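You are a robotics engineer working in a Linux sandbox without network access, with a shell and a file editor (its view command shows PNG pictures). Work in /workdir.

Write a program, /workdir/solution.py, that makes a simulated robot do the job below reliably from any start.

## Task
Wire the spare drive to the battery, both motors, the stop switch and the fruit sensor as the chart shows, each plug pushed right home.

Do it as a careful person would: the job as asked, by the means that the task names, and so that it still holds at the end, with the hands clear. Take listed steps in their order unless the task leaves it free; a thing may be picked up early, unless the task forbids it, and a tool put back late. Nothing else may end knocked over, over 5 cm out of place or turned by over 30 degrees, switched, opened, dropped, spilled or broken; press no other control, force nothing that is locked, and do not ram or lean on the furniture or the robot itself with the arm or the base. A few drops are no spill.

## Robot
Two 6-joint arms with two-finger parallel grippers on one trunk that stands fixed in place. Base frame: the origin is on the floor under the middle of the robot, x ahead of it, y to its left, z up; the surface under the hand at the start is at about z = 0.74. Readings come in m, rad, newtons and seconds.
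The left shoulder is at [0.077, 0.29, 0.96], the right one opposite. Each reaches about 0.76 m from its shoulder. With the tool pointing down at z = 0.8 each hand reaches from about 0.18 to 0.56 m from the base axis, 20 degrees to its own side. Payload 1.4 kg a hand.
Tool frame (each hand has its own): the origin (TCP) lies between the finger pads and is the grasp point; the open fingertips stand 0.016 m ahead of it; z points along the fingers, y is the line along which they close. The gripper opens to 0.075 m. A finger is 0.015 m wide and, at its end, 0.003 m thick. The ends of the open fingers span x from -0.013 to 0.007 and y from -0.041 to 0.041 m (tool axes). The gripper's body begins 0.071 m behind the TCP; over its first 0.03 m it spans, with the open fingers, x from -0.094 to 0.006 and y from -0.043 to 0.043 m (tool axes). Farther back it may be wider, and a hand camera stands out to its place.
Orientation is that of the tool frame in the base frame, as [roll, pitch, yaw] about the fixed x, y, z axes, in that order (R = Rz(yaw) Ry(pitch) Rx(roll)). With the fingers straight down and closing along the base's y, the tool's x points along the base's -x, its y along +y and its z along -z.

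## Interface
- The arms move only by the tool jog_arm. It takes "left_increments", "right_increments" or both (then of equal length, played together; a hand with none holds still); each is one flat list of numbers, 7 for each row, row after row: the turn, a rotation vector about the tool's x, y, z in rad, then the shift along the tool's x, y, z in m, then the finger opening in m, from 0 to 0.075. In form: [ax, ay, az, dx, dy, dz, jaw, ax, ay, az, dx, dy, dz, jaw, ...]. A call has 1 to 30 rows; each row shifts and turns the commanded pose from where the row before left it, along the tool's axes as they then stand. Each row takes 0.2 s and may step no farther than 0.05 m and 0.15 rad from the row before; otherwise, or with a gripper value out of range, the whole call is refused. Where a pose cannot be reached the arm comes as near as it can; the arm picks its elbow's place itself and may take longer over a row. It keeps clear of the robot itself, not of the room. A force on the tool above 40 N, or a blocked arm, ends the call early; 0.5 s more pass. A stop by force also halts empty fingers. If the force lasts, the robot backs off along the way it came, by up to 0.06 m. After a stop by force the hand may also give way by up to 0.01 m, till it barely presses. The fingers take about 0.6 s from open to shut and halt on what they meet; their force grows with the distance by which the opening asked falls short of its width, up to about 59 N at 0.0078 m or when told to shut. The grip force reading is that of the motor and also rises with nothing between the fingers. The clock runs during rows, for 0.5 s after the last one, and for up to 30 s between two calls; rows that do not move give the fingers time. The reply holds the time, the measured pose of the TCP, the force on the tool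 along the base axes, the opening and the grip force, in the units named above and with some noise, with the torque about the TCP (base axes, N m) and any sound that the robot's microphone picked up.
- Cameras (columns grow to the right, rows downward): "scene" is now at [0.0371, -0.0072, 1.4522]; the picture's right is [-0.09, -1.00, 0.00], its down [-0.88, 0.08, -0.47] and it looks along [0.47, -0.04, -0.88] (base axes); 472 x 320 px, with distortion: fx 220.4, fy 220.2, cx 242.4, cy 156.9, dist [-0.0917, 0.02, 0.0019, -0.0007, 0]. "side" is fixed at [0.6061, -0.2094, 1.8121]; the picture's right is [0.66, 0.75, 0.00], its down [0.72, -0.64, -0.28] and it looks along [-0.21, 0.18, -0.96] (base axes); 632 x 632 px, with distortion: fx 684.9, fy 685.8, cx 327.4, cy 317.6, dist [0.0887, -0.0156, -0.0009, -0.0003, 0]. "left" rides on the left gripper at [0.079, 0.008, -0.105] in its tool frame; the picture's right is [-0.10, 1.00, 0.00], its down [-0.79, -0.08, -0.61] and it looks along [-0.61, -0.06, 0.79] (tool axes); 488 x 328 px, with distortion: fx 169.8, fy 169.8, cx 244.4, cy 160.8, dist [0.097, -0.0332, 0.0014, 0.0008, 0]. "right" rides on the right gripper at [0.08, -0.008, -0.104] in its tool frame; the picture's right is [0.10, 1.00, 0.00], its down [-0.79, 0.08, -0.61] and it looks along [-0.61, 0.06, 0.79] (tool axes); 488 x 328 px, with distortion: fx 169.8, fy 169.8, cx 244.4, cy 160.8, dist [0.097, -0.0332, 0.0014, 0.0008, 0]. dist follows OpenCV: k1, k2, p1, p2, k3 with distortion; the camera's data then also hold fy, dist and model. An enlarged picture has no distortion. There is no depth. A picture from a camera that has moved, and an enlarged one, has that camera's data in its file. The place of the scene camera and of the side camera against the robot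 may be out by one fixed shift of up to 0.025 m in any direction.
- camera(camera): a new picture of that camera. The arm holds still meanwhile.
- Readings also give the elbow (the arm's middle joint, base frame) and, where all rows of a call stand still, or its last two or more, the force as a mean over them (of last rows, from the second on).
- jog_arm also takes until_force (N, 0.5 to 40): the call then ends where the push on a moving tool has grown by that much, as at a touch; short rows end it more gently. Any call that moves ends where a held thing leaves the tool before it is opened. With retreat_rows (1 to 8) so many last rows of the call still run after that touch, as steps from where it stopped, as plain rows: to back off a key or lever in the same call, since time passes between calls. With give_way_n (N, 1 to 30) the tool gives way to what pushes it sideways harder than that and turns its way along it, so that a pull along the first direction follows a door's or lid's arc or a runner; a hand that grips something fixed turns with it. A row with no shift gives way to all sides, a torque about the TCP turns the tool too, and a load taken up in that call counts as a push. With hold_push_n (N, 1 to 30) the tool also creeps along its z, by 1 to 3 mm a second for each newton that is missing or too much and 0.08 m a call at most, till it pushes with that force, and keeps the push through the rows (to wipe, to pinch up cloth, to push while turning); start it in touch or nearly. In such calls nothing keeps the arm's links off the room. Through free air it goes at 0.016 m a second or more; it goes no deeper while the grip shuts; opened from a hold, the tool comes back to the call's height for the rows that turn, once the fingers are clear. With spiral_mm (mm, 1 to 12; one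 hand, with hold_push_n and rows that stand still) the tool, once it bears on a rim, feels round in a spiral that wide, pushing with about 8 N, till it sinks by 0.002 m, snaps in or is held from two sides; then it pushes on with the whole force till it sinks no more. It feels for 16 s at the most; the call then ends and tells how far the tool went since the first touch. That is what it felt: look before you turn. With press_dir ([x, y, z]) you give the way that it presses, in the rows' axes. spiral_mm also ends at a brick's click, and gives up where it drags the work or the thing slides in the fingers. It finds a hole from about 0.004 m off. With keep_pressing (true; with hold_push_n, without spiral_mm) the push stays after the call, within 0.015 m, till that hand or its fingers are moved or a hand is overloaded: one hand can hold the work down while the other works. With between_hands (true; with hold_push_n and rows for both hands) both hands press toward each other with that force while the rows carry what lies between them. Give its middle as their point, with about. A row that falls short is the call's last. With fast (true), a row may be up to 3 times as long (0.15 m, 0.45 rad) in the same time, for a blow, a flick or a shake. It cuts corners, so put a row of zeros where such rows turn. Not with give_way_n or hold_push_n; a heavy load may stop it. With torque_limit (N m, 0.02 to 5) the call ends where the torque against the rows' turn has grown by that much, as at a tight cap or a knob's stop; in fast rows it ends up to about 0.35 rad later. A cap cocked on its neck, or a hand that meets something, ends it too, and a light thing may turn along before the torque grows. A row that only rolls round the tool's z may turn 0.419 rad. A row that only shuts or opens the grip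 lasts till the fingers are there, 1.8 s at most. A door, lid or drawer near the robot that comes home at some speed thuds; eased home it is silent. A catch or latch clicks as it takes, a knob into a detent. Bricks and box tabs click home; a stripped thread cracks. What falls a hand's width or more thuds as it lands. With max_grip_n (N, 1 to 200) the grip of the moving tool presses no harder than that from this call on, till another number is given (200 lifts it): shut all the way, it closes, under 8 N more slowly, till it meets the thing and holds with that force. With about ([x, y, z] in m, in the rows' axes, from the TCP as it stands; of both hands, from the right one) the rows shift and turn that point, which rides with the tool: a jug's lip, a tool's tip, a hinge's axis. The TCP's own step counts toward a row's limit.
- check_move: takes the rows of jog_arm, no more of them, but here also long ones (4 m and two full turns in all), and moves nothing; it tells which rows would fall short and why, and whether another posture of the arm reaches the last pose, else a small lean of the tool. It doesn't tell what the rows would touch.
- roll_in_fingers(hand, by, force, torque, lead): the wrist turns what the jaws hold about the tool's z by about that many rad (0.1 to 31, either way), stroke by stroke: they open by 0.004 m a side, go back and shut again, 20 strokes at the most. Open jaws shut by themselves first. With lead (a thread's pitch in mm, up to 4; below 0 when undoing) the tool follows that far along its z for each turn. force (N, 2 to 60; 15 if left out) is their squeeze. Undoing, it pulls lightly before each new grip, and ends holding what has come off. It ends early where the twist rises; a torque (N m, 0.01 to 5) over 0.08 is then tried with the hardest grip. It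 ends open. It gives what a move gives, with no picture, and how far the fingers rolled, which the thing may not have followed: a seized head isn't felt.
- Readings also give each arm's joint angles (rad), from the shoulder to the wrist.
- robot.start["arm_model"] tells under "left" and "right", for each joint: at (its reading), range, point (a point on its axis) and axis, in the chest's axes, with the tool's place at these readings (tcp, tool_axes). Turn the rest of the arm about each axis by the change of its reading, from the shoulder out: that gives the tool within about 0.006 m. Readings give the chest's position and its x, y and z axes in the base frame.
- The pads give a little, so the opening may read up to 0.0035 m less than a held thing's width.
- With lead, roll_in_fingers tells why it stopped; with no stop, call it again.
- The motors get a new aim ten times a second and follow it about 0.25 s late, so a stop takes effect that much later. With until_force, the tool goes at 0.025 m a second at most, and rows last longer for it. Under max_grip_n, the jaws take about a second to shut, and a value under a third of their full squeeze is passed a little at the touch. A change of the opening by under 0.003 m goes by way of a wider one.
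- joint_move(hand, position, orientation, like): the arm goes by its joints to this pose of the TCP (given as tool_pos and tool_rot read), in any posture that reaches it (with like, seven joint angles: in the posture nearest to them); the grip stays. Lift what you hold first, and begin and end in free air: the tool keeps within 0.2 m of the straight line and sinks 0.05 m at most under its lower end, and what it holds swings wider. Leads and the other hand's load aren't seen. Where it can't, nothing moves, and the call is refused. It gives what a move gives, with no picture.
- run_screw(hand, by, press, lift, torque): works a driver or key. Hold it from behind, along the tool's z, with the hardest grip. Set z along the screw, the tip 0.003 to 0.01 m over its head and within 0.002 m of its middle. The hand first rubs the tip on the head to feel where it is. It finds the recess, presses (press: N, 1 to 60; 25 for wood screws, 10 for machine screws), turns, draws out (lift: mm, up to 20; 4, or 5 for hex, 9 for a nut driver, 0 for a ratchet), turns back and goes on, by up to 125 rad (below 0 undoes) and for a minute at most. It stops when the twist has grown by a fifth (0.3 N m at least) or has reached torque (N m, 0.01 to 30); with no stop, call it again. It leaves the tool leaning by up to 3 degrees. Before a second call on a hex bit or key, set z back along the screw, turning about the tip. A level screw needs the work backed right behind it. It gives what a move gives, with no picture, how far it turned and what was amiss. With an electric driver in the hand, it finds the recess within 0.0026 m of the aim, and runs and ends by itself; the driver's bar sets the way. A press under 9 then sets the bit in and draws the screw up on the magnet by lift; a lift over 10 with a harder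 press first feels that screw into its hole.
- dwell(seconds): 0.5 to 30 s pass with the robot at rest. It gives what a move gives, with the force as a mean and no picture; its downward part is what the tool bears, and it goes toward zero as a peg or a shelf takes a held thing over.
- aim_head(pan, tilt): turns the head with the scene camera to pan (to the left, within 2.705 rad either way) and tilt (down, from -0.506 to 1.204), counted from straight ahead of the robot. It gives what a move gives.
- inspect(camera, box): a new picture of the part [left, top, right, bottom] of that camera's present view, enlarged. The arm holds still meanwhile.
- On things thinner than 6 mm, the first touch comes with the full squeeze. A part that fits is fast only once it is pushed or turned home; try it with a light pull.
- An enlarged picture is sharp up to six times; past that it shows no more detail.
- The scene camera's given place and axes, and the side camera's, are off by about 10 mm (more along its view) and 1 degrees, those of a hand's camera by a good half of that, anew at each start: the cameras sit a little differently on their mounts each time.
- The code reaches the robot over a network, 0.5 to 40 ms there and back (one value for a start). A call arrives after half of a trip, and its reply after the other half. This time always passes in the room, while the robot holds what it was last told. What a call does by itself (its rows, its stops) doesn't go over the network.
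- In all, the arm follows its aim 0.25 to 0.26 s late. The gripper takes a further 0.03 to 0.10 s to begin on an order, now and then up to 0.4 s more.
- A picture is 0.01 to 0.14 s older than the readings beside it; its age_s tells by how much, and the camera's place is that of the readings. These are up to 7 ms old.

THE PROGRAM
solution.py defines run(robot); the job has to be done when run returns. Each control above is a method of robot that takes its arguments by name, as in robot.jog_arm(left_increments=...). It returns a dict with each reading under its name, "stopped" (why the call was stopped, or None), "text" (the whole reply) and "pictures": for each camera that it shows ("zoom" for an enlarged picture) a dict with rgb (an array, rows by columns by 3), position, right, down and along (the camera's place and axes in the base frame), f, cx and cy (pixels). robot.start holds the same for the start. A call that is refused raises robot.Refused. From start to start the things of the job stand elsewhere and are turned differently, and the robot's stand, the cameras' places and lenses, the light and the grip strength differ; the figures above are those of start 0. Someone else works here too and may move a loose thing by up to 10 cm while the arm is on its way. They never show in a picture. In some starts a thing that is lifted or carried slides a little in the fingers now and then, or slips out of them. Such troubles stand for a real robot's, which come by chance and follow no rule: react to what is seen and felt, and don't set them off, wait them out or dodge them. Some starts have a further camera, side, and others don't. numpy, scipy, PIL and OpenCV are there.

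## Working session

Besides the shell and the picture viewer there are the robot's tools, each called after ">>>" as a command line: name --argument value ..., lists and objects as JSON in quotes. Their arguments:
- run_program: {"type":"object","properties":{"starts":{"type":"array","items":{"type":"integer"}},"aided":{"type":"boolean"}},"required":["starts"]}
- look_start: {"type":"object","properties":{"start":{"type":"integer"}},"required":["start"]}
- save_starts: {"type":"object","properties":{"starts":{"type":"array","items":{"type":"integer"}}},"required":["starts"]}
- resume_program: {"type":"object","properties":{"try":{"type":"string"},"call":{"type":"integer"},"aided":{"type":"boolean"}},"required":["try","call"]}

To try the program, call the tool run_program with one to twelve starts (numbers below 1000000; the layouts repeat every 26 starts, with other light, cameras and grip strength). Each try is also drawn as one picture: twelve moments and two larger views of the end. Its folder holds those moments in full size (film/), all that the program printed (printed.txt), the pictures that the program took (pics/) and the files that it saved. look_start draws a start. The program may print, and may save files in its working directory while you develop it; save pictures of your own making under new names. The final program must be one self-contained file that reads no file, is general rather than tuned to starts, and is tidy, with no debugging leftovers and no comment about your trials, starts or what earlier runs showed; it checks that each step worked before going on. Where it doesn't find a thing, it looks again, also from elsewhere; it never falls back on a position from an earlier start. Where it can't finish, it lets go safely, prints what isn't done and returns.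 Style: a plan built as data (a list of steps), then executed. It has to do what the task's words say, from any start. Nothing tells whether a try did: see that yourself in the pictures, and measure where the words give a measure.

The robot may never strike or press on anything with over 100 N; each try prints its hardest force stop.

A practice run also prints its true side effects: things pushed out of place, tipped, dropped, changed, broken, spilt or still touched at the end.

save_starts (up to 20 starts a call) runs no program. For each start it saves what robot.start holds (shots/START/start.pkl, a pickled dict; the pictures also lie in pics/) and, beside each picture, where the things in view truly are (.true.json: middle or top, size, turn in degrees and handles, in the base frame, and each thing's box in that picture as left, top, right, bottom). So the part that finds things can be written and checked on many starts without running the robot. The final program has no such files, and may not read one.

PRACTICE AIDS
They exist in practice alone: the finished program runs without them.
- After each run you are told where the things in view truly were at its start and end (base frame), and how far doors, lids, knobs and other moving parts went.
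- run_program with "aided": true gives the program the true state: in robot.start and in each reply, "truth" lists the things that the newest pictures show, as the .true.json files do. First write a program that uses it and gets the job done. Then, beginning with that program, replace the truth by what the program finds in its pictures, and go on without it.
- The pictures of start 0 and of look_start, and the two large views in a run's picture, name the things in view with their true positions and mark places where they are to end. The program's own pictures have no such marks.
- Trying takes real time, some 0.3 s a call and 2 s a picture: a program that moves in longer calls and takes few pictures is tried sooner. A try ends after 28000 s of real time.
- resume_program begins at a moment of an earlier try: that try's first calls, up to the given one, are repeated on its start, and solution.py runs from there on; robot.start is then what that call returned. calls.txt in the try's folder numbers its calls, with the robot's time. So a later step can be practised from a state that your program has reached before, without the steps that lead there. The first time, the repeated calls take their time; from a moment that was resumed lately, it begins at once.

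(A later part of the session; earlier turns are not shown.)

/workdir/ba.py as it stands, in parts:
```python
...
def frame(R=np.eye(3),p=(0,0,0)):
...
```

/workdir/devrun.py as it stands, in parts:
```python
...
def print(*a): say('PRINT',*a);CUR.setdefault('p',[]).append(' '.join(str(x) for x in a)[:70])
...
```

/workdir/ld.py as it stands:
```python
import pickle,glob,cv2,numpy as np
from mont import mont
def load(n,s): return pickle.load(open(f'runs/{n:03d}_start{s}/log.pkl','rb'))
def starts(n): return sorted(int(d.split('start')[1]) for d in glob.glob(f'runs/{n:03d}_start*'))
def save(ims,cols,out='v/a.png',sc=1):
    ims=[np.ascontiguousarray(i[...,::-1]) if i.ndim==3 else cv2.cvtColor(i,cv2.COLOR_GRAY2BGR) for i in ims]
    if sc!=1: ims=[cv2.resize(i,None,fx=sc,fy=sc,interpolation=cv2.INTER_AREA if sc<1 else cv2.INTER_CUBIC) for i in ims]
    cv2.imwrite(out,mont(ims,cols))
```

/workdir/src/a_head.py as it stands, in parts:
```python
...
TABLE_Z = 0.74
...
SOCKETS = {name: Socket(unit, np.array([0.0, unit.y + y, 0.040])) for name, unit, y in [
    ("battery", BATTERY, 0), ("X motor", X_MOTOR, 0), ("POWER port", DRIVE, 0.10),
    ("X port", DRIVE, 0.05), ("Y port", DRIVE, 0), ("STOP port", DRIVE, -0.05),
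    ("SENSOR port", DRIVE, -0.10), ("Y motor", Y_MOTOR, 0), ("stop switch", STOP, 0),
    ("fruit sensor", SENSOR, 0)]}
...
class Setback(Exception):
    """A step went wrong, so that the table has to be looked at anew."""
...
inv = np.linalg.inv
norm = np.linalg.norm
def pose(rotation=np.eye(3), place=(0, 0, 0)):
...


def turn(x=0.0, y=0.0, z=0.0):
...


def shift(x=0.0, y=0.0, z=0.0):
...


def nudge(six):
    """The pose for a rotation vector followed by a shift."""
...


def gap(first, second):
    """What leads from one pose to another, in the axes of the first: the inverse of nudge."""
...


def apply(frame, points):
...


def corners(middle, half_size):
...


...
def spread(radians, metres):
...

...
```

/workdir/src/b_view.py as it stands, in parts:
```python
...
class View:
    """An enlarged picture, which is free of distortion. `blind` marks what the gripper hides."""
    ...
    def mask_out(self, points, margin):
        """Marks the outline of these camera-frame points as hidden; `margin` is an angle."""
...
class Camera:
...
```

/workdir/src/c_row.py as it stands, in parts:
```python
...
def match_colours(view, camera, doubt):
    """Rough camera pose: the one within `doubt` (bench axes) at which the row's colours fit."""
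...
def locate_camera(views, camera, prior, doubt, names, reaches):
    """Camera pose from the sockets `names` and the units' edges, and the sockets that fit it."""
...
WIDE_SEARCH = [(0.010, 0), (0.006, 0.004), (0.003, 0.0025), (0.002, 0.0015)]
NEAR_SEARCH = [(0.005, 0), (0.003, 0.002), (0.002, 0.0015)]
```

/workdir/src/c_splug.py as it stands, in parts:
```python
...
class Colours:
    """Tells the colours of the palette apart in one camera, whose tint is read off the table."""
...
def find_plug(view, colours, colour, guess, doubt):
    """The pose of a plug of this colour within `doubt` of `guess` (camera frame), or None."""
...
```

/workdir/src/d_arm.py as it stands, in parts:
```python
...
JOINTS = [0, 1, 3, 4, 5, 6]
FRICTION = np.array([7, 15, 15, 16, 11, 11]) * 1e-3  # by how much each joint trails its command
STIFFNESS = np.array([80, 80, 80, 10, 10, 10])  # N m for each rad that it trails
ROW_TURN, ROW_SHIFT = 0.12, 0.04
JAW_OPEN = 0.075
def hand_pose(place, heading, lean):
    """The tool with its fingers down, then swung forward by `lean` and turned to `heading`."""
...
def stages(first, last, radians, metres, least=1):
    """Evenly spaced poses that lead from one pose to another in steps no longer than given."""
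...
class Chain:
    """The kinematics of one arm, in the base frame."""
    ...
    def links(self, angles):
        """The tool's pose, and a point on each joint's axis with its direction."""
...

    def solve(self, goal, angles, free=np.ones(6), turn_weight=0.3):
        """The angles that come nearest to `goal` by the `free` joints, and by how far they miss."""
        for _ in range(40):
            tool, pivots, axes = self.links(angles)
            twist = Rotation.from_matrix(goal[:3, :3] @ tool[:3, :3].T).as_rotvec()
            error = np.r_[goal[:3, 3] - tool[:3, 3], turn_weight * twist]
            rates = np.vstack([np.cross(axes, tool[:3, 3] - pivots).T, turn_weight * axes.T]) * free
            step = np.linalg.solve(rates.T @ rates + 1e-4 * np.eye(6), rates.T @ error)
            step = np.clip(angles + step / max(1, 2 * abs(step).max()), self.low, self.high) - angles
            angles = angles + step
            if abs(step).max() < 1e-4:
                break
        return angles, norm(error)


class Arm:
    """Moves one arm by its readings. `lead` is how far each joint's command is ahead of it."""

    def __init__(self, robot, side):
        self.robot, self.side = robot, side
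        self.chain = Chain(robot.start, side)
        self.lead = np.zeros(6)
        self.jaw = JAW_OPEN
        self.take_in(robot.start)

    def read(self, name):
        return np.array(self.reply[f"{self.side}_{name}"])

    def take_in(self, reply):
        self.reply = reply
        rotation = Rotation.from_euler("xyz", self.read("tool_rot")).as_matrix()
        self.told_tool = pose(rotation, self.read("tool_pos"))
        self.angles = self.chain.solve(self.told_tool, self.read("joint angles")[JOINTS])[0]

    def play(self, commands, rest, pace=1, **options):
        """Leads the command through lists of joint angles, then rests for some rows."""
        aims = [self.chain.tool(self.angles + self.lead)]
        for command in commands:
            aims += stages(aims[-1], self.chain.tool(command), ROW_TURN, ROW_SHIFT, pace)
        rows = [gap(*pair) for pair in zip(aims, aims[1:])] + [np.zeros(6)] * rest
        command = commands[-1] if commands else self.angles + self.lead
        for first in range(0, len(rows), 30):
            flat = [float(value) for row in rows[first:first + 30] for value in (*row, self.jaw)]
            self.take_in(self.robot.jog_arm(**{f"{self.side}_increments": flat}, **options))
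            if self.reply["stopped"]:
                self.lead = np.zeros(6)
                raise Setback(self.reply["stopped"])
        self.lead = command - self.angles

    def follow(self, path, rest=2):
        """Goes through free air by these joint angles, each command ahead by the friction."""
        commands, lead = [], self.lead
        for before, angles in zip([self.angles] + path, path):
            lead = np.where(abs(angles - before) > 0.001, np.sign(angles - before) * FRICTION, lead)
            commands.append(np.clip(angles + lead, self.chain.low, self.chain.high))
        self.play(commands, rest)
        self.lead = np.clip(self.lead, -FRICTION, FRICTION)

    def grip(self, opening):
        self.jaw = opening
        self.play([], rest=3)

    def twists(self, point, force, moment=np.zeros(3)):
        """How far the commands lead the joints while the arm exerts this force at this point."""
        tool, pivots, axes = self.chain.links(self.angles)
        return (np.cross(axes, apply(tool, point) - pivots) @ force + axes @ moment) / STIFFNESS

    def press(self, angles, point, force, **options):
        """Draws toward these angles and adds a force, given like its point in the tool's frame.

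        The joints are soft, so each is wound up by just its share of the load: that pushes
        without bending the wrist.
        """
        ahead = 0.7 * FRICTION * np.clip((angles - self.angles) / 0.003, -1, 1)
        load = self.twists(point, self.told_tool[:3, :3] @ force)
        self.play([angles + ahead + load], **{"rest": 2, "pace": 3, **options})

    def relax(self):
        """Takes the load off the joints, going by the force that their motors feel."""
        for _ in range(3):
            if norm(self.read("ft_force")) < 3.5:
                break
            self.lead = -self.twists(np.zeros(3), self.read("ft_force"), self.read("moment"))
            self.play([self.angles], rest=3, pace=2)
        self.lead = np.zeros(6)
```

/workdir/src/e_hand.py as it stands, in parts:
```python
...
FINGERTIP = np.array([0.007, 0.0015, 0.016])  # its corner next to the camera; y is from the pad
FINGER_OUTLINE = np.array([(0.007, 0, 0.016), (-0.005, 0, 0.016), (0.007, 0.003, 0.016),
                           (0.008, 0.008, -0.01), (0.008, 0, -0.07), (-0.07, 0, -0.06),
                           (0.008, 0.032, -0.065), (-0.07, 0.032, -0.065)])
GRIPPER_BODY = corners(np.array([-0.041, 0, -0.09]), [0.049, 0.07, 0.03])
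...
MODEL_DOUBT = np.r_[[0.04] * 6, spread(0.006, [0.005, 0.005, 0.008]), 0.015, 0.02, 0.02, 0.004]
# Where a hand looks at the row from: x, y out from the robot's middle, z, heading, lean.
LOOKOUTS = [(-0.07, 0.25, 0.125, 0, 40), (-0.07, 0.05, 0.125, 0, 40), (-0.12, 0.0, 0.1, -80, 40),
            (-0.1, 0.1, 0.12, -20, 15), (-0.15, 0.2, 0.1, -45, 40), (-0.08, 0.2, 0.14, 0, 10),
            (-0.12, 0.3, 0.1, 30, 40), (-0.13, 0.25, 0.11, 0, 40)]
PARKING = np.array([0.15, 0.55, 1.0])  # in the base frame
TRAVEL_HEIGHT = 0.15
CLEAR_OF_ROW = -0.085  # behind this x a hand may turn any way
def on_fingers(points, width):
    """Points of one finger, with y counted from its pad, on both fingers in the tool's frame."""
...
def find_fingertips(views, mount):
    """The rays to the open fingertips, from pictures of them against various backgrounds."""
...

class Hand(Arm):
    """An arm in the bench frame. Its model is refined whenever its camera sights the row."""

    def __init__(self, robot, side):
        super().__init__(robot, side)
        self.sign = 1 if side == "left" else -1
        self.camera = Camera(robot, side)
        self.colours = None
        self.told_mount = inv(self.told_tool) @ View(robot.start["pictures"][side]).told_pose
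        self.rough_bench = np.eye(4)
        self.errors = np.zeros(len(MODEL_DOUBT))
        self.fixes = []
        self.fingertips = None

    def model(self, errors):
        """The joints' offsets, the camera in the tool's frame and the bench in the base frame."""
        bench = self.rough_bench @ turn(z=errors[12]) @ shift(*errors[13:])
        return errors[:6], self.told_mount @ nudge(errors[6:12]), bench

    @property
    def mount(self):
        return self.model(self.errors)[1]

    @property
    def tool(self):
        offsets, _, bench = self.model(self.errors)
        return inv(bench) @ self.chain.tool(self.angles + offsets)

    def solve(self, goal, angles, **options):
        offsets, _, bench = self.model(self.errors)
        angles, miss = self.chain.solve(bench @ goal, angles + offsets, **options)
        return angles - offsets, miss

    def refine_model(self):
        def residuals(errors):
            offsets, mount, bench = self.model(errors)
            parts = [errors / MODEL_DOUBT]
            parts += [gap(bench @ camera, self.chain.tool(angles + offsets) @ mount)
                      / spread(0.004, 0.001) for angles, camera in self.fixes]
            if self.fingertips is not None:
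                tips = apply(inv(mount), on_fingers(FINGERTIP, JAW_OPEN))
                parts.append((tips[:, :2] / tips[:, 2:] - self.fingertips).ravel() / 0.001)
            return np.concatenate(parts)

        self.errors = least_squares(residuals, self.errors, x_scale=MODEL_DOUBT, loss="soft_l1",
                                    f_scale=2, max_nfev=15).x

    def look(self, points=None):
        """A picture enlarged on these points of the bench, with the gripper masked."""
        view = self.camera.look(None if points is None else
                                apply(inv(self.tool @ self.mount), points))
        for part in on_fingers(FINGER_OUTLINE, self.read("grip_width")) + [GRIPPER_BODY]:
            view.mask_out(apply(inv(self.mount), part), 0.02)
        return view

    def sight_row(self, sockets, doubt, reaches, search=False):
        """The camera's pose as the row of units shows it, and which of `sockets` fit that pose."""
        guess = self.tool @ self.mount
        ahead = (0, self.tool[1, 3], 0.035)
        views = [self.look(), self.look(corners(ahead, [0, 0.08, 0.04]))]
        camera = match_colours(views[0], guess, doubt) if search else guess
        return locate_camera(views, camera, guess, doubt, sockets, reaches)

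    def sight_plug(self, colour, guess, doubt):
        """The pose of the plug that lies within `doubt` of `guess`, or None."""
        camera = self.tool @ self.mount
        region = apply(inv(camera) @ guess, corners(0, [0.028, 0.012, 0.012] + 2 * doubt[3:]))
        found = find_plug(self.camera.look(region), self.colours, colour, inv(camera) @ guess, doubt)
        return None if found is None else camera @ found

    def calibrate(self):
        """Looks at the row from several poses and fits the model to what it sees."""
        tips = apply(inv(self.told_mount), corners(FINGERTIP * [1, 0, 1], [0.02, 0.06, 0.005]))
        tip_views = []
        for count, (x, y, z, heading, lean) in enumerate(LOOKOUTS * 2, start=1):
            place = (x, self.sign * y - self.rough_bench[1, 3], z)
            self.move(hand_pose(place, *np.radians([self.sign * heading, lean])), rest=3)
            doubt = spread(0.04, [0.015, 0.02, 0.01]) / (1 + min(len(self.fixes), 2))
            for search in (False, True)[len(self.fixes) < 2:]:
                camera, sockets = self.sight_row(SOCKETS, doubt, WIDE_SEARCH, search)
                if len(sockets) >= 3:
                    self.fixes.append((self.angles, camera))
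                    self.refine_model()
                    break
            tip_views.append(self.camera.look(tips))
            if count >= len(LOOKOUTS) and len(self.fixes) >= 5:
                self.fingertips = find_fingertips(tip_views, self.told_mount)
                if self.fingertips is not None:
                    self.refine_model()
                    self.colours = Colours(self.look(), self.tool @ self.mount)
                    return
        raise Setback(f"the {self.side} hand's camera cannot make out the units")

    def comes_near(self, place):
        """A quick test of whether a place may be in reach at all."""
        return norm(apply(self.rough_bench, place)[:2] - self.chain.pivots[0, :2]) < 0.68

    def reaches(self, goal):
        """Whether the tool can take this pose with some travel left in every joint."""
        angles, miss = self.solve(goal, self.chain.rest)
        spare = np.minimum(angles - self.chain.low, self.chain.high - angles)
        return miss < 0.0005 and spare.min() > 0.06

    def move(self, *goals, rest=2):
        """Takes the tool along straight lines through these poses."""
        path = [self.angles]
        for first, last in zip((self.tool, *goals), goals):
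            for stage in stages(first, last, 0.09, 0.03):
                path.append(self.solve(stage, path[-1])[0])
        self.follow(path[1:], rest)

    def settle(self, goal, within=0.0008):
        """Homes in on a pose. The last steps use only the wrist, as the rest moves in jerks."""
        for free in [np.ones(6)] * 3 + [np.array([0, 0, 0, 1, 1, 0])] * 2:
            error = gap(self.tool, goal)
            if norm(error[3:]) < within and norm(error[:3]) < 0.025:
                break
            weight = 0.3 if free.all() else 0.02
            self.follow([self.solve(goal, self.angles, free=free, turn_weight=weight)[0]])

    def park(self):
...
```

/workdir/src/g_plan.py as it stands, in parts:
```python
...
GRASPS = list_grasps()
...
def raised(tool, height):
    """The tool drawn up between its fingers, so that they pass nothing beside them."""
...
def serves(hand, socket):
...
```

```bash
cd /workdir && cp -r src src_v1 && python - <<'EOF'
import re
s=open('src/d_arm.py').read()
s=s.replace('''FRICTION = np.array([7, 15, 15, 16, 11, 11]) * 1e-3  # by how much each joint trails its command
STIFFNESS = np.array([80, 80, 80, 10, 10, 10])  # N m for each rad that it trails
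''','''FRICTION = np.array([5, 19, 14, 15, 12, 10]) * 1e-3  # by how much each motor trails its command
SLACK = np.array([2.6, 0.5, 0, 0, 1.5, 0]) * 1e-3  # by how much each link trails its motor
SAG = np.array([0, 29, 21, 42, 0, 0]) * 1e-3  # by how much it gives for each m of the hand's lever
STIFFNESS = np.array([80, 80, 80, 10, 10, 10])  # N m for each rad that a motor is held back
''')
s=s.replace('''    def solve(self, goal, angles, free''','''    def sag(self, angles):
        tool, pivots, axes = self.links(angles)
        return -SAG * np.cross(axes, apply(tool, [0, 0, -0.09]) - pivots)[:, 2]

    def solve(self, goal, angles, free''')
s=s[:s.index('class Arm:')]+'''class Arm:
    """Moves one arm by its readings. `lead` is how far each motor's command is ahead of it."""

    def __init__(self, robot, side):
        self.robot, self.side = robot, side
        self.chain = Chain(robot.start, side)
        self.lead = np.zeros(6)
        self.jaw = JAW_OPEN
        self.take_in(robot.start)

    @property
    def angles(self):
        return self.motors - SLACK * np.clip(1.5 * self.lead / FRICTION, -1, 1)

    def read(self, name):
        return np.array(self.reply[f"{self.side}_{name}"])

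    def take_in(self, reply):
        self.reply = reply
        rotation = Rotation.from_euler("xyz", self.read("tool_rot")).as_matrix()
        self.told_tool = pose(rotation, self.read("tool_pos"))
        self.motors = self.chain.solve(self.told_tool, self.read("joint angles")[JOINTS])[0]

    def play(self, commands, rest, pace=1, **options):
        """Leads the command through lists of joint angles, then rests for some rows."""
        commands = [self.motors + self.lead] + commands
        aims = [self.chain.tool(commands[0])]
        for command in commands[1:]:
            aims += stages(aims[-1], self.chain.tool(command), ROW_TURN, ROW_SHIFT, pace)
        rows = [gap(*pair) for pair in zip(aims, aims[1:])] + [np.zeros(6)] * rest
        for first in range(0, len(rows), 30):
            flat = [float(value) for row in rows[first:first + 30] for value in (*row, self.jaw)]
            try:
                self.take_in(self.robot.jog_arm(**{f"{self.side}_increments": flat}, **options))
            except self.robot.Refused as refusal:
                raise Setback(str(refusal)) from refusal
            if self.reply["stopped"]:
                self.lead = np.zeros(6)
                raise Setback(self.reply["stopped"])
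        self.lead = commands[-1] - self.motors

    def follow(self, path, rest=2):
        """Goes through free air by these joint angles, each command ahead by the friction."""
        commands, ahead, start = [], self.motors + self.lead - self.angles, self.motors
        for before, angles in zip([self.angles] + path, path):
            way = np.sign(angles - before) * (abs(angles - before) > 0.001)
            ahead = np.where(way, way * (FRICTION + SLACK), ahead)
            commands.append(np.clip(angles + ahead, self.chain.low, self.chain.high))
        self.play(commands, rest)
        if abs(self.lead).max() > 0.1:
            self.lead = np.zeros(6)
            raise Setback(f"the {self.side} arm is held back")
        slid = way * (self.motors - start) > 0.003
        self.lead += 0.6 * slid * (way * FRICTION - self.lead)
        self.lead = np.clip(self.lead, -1.5 * FRICTION, 1.5 * FRICTION)

    def grip(self, opening):
        self.jaw = opening
        self.play([], rest=3)

    def twists(self, point, force, moment=np.zeros(3)):
        """How far the commands lead the motors while the arm exerts this force at this point."""
        tool, pivots, axes = self.chain.links(self.motors)
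        return (np.cross(axes, apply(tool, point) - pivots) @ force + axes @ moment) / STIFFNESS

    def press(self, angles, point, force, **options):
        """Draws toward these angles and adds a force, given like its point in the tool's frame.

        The joints are soft, so each is wound up by just its share of the load: that pushes
        without bending the wrist.
        """
        ahead = (FRICTION + SLACK) * np.clip((angles - self.angles) / 0.003, -1, 1)
        load = self.twists(point, self.told_tool[:3, :3] @ force)
        self.play([angles + ahead + load], **{"rest": 2, "pace": 3, **options})

    def relax(self):
        """Takes the load off the joints, going by the force that their motors feel."""
        for _ in range(3):
            if norm(self.read("ft_force")) < 3.5:
                break
            self.lead = -self.twists(np.zeros(3), self.read("ft_force"), self.read("moment"))
            self.play([self.motors], rest=3, pace=2)
        self.lead = np.zeros(6)
'''
open('src/d_arm.py','w').write(s)

s=open('src/e_hand.py').read()
s=s.replace('''LOOKOUTS = [(-0.07, 0.25, 0.125, 0, 40), (-0.07, 0.05, 0.125, 0, 40), (-0.12, 0.0, 0.1, -80, 40),
            (-0.1, 0.1, 0.12, -20, 15), (-0.15, 0.2, 0.1, -45, 40), (-0.08, 0.2, 0.14, 0, 10),
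            (-0.12, 0.3, 0.1, 30, 40), (-0.13, 0.25, 0.11, 0, 40)]
PARKING = np.array([0.15, 0.55, 1.0])  # in the base frame
''','''LOOKOUTS = [(-0.07, 0.25, 0.125, 0, 40), (-0.07, 0.05, 0.125, 0, 40), (-0.05, -0.1, 0.1, 0, 40),
            (-0.12, 0.0, 0.1, -80, 40), (-0.1, 0.1, 0.12, -20, 15), (-0.15, 0.2, 0.1, -45, 40),
            (-0.08, 0.2, 0.14, 0, 10), (-0.12, 0.3, 0.1, 30, 40), (-0.13, 0.25, 0.11, 0, 40)]
# In the base frame: where the left hand waits, and the way round the shoulder that leads there.
PARKING, GATE = np.array([0.15, 0.55, 1.0]), np.array([0.32, 0.42, 0.97])
ELBOW_RANGE = (0.8, 2.8)
CLEAR_OF_TRUNK = 0.19  # the least x of a hand's camera in the base frame
''')
s=s[:s.index('class Hand(Arm):')]+'''class Hand(Arm):
    """An arm in the bench frame, with a model that is fitted to what its camera sees of the row.

    `drift` is what the model misses at the place where the hand last took its bearings.
    """

    def __init__(self, robot, side):
        super().__init__(robot, side)
        self.sign = 1 if side == "left" else -1
        self.camera = Camera(robot, side)
        self.colours = None
        self.told_mount = inv(self.told_tool) @ View(robot.start["pictures"][side]).told_pose
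        self.rough_bench, self.drift = np.eye(4), np.eye(4)
        self.errors = np.zeros(len(MODEL_DOUBT))
        self.offsets, self.mount, self.bench = self.model(self.errors)
        self.fixes = []
        self.fingertips = None

    def model(self, errors):
        """The joints' offsets, the camera in the tool's frame and the bench in the base frame."""
        bench = self.rough_bench @ turn(z=errors[12]) @ shift(*errors[13:])
        return errors[:6], self.told_mount @ nudge(errors[6:12]), bench

    @property
    def tool(self):
        angles = self.angles + self.chain.sag(self.angles) + self.offsets
        return inv(self.bench @ self.drift) @ self.chain.tool(angles)

    def solve(self, goal, angles, **options):
        bend = self.chain.sag(angles) + self.offsets
        angles, miss = self.chain.solve(self.bench @ self.drift @ goal, angles + bend, **options)
        return angles - bend, miss

    def refine_model(self):
        def residuals(errors):
            offsets, mount, bench = self.model(errors)
            parts = [errors / MODEL_DOUBT]
            parts += [gap(bench @ camera, self.chain.tool(angles + offsets) @ mount)
                      / spread(0.004, 0.001) for angles, camera in self.fixes]
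            if self.fingertips is not None:
                tips = apply(inv(mount), on_fingers(FINGERTIP, JAW_OPEN))
                parts.append((tips[:, :2] / tips[:, 2:] - self.fingertips).ravel() / 0.001)
            return np.concatenate(parts)

        self.errors = least_squares(residuals, self.errors, x_scale=MODEL_DOUBT, loss="soft_l1",
                                    f_scale=2, max_nfev=15).x
        self.offsets, self.mount, self.bench = self.model(self.errors)

    def look(self, points=None):
        """A picture enlarged on these points of the bench, with the gripper masked."""
        view = self.camera.look(None if points is None else
                                apply(inv(self.tool @ self.mount), points))
        for part in on_fingers(FINGER_OUTLINE, self.read("grip_width")) + [GRIPPER_BODY]:
            view.mask_out(apply(inv(self.mount), part), 0.02)
        return view

    def look_at_row(self):
        return [self.look(), self.look(corners((0, self.tool[1, 3], 0.035), [0, 0.08, 0.04]))]

    def take_bearings(self, views, sockets, doubt, reaches=NEAR_SEARCH):
        """Corrects the hand's pose by these views of the row; gives the sockets that fit it."""
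        guess = self.tool @ self.mount
        camera, seen = locate_camera(views, guess, guess, doubt, sockets, reaches)
        self.drift = self.drift @ guess @ inv(camera)
        return seen

    def sight_plug(self, colour, guess, doubt):
        """The pose of the plug that lies within `doubt` of `guess`, or None."""
        camera = self.tool @ self.mount
        region = apply(inv(camera) @ guess, corners(0, [0.028, 0.012, 0.012] + 2 * doubt[3:]))
        view = self.camera.look(region)
        found = find_plug(view, self.colours, colour, inv(camera) @ guess, doubt)
        return None if found is None else camera @ found

    def add_fix(self):
        """Refines the model by where the row is seen from the present pose."""
        views, guess = self.look_at_row(), self.tool @ self.mount
        doubt = spread(0.04, [0.015, 0.02, 0.01]) / (1 + min(len(self.fixes), 2))
        for search in (False, True)[len(self.fixes) < 2:]:
            camera = match_colours(views[0], guess, doubt) if search else guess
            camera, seen = locate_camera(views, camera, guess, doubt, SOCKETS, WIDE_SEARCH)
            if len(seen) >= 3:
                self.fixes.append((self.angles + self.chain.sag(self.angles), camera))
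                self.refine_model()
                return

    def calibrate(self, bench):
        """Looks at the row from several poses and fits the model to what it sees."""
        self.rough_bench = self.bench = bench
        tips = apply(inv(self.told_mount), corners(FINGERTIP * [1, 0, 1], [0.02, 0.06, 0.005]))
        tip_views = []
        self.move(self.waypoint(GATE))
        for count, (x, y, z, heading, lean) in enumerate(LOOKOUTS * 2, start=1):
            place = (x, self.sign * y - bench[1, 3], z)
            lookout = hand_pose(place, *np.radians([self.sign * heading, lean]))
            if self.reaches(lookout):
                self.move(lookout, rest=3)
                self.add_fix()
                tip_views.append(self.camera.look(tips))
            if count >= len(LOOKOUTS) and len(self.fixes) >= 5:
                self.fingertips = find_fingertips(tip_views, self.told_mount)
                if self.fingertips is not None:
                    self.refine_model()
                    self.colours = Colours(self.look(), self.tool @ self.mount)
                    return
        raise Setback(f"the {self.side} hand's camera cannot make out the units")

    def comes_near(self, place):
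        """A quick test of whether a place may be in reach at all."""
        return norm(apply(self.bench, place)[:2] - self.chain.pivots[0, :2]) < 0.68

    def reaches(self, goal):
        """Whether the tool can take this pose, off the trunk and with travel in every joint."""
        if (self.bench @ goal @ self.mount)[0, 3] < CLEAR_OF_TRUNK:
            return False
        angles, miss = self.solve(goal, self.chain.rest)
        spare = np.minimum(angles - self.chain.low, self.chain.high - angles)
        return miss < 0.0005 and spare.min() > 0.06 and ELBOW_RANGE[0] < angles[2] < ELBOW_RANGE[1]

    def move(self, *goals, rest=2):
        """Takes the tool along straight lines through these poses."""
        path = [self.angles]
        for first, last in zip((self.tool, *goals), goals):
            for stage in stages(first, last, 0.09, 0.03):
                path.append(self.solve(stage, path[-1])[0])
        self.follow(path[1:-1] + [self.solve(goals[-1], path[-1])[0]], rest)

    def settle(self, goal, within):
        """Homes in on a pose. The last steps use only the wrist, as the rest moves in jerks."""
        self.move(goal)
        for free in [np.ones(6)] * 2 + [np.array([0, 0, 0, 1, 1, 0])] * 2:
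            error = gap(self.tool, goal)
            if norm(error[3:]) < within and norm(error[:3]) < 0.03:
                break
            weight = 0.3 if free.all() else 0.02
            self.follow([self.solve(goal, self.angles, free=free, turn_weight=weight)[0]])

    def waypoint(self, place):
        """The tool's pose at a place of the base frame that is given for the left hand."""
        return inv(self.bench) @ hand_pose(place * [1, self.sign, 1], self.sign * 0.35, 0)

    def come_to(self, goal):
        """Goes from the parking place over the table and down to this pose."""
        self.move(self.waypoint(GATE), shift(z=max(0, TRAVEL_HEIGHT - goal[2, 3])) @ goal, goal)

    def park(self):
        """Rises clear of the table and goes to the side, out of the head camera's view."""
        self.drift = np.eye(4)
        x, y, z = self.tool[:3, 3]
        above = pose(self.tool[:3, :3], (min(x, CLEAR_OF_ROW), y, max(z, TRAVEL_HEIGHT)))
        self.move(above, self.waypoint(GATE), self.waypoint(PARKING))
'''
open('src/e_hand.py','w').write(s)
EOF
cat > t18.py <<'EOF'
from dev import *
st=pickle.load(open('shots/0/start.pkl','rb'))
class RB: start=st
H={s:Hand(RB,s) for s in('left','right')}
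lay=pickle.load(open('lay.pkl','rb'))
print(np.array([v[0] for v in lay.values()]).round(2).T)
for bx in (0.48,0.57):
  for h in H.values(): h.bench=shift(bx,0,TABLE_Z)
  h=H['left'];print('row',bx,[n for n in SOCKETS if serves(h,n)],[h.reaches(hand_pose(l[:3],*np.radians(l[3:]))) for l in LOOKOUTS])
  for x in (-0.06,-0.12,-0.2):
    out=[]
    for y in (0.55,0.4,0.25,0.15,0.05,-0.05,-0.15,-0.25,-0.35):
        ok=[a for a in range(-180,180,10) if all(h.reaches(raised(shift(x,y,.008)@turn(z=np.radians(a))@GRASPS[0].tool,z)) for z in(0,.07))]
        out.append('%.2f:%s'%(y,(min(ok),max(ok),len(ok)) if ok else '-'))
    print(x,' '.join(out))
EOF
python t18.py
```

```text
[[ 0.48  0.48  0.49  0.5   0.5   0.55  0.44  0.51  0.55  0.5   0.53  0.53  0.54  0.49  0.51  0.54  0.55  0.52  0.54  0.51  0.5   0.47  0.53  0.49  0.48  0.46]
 [ 0.02  0.12 -0.1  -0.11  0.09  0.01  0.08  0.02 -0.   -0.04 -0.06  0.01 -0.04  0.01 -0.04  0.11 -0.03 -0.04  0.01 -0.11 -0.04 -0.15  0.   -0.08  0.14 -0.18]]
row 0.48 ['battery', 'X motor', 'POWER port', 'X port', 'Y port', 'STOP port', 'SENSOR port'] [np.True_, np.True_, np.True_, np.True_, np.True_, np.True_, np.True_, np.True_, np.True_]
-0.06 0.55:(-60, 130, 20) 0.40:(-80, 110, 20) 0.25:(-100, 80, 19) 0.15:(-120, 70, 20) 0.05:(-130, 60, 20) -0.05:(-120, 40, 17) -0.15:(-100, 0, 11) -0.25:- -0.35:-
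-0.12 0.55:(-50, 130, 19) 0.40:(-70, 110, 19) 0.25:(-100, 80, 19) 0.15:(-120, 60, 19) 0.05:(-130, 50, 19) -0.05:(-140, 40, 19) -0.15:(-120, 10, 14) -0.25:(-80, -40, 5) -0.35:-
-0.2 0.55:(60, 140, 9) 0.40:(-60, 110, 7) 0.25:(-100, 70, 6) 0.15:(-120, -70, 6) 0.05:(-140, -50, 10) -0.05:(-150, -50, 11) -0.15:(-140, -50, 10) -0.25:(-110, -50, 7) -0.35:-
row 0.57 ['battery', 'X motor', 'POWER port', 'X port', 'Y port', 'STOP port'] [np.True_, np.True_, np.False_, np.True_, np.True_, np.True_, np.True_, np.True_, np.True_]
-0.06 0.55:(-50, 100, 16) 0.40:(-80, 110, 20) 0.25:(-100, 90, 20) 0.15:(-110, 70, 19) 0.05:(-100, 50, 16) -0.05:(-90, 10, 11) -0.15:(-50, -40, 2) -0.25:- -0.35:-
-0.12 0.55:(-60, 130, 20) 0.40:(-80, 110, 20) 0.25:(-100, 90, 20) 0.15:(-110, 70, 19) 0.05:(-130, 60, 20) -0.05:(-110, 30, 15) -0.15:(-90, -10, 9) -0.25:- -0.35:-
-0.2 0.55:(-50, 130, 19) 0.40:(-70, 110, 19) 0.25:(-100, 80, 19) 0.15:(-120, 70, 20) 0.05:(-130, 50, 19) -0.05:(-140, 40, 19) -0.15:(-120, 10, 14) -0.25:(-70, -50, 3) -0.35:-
```

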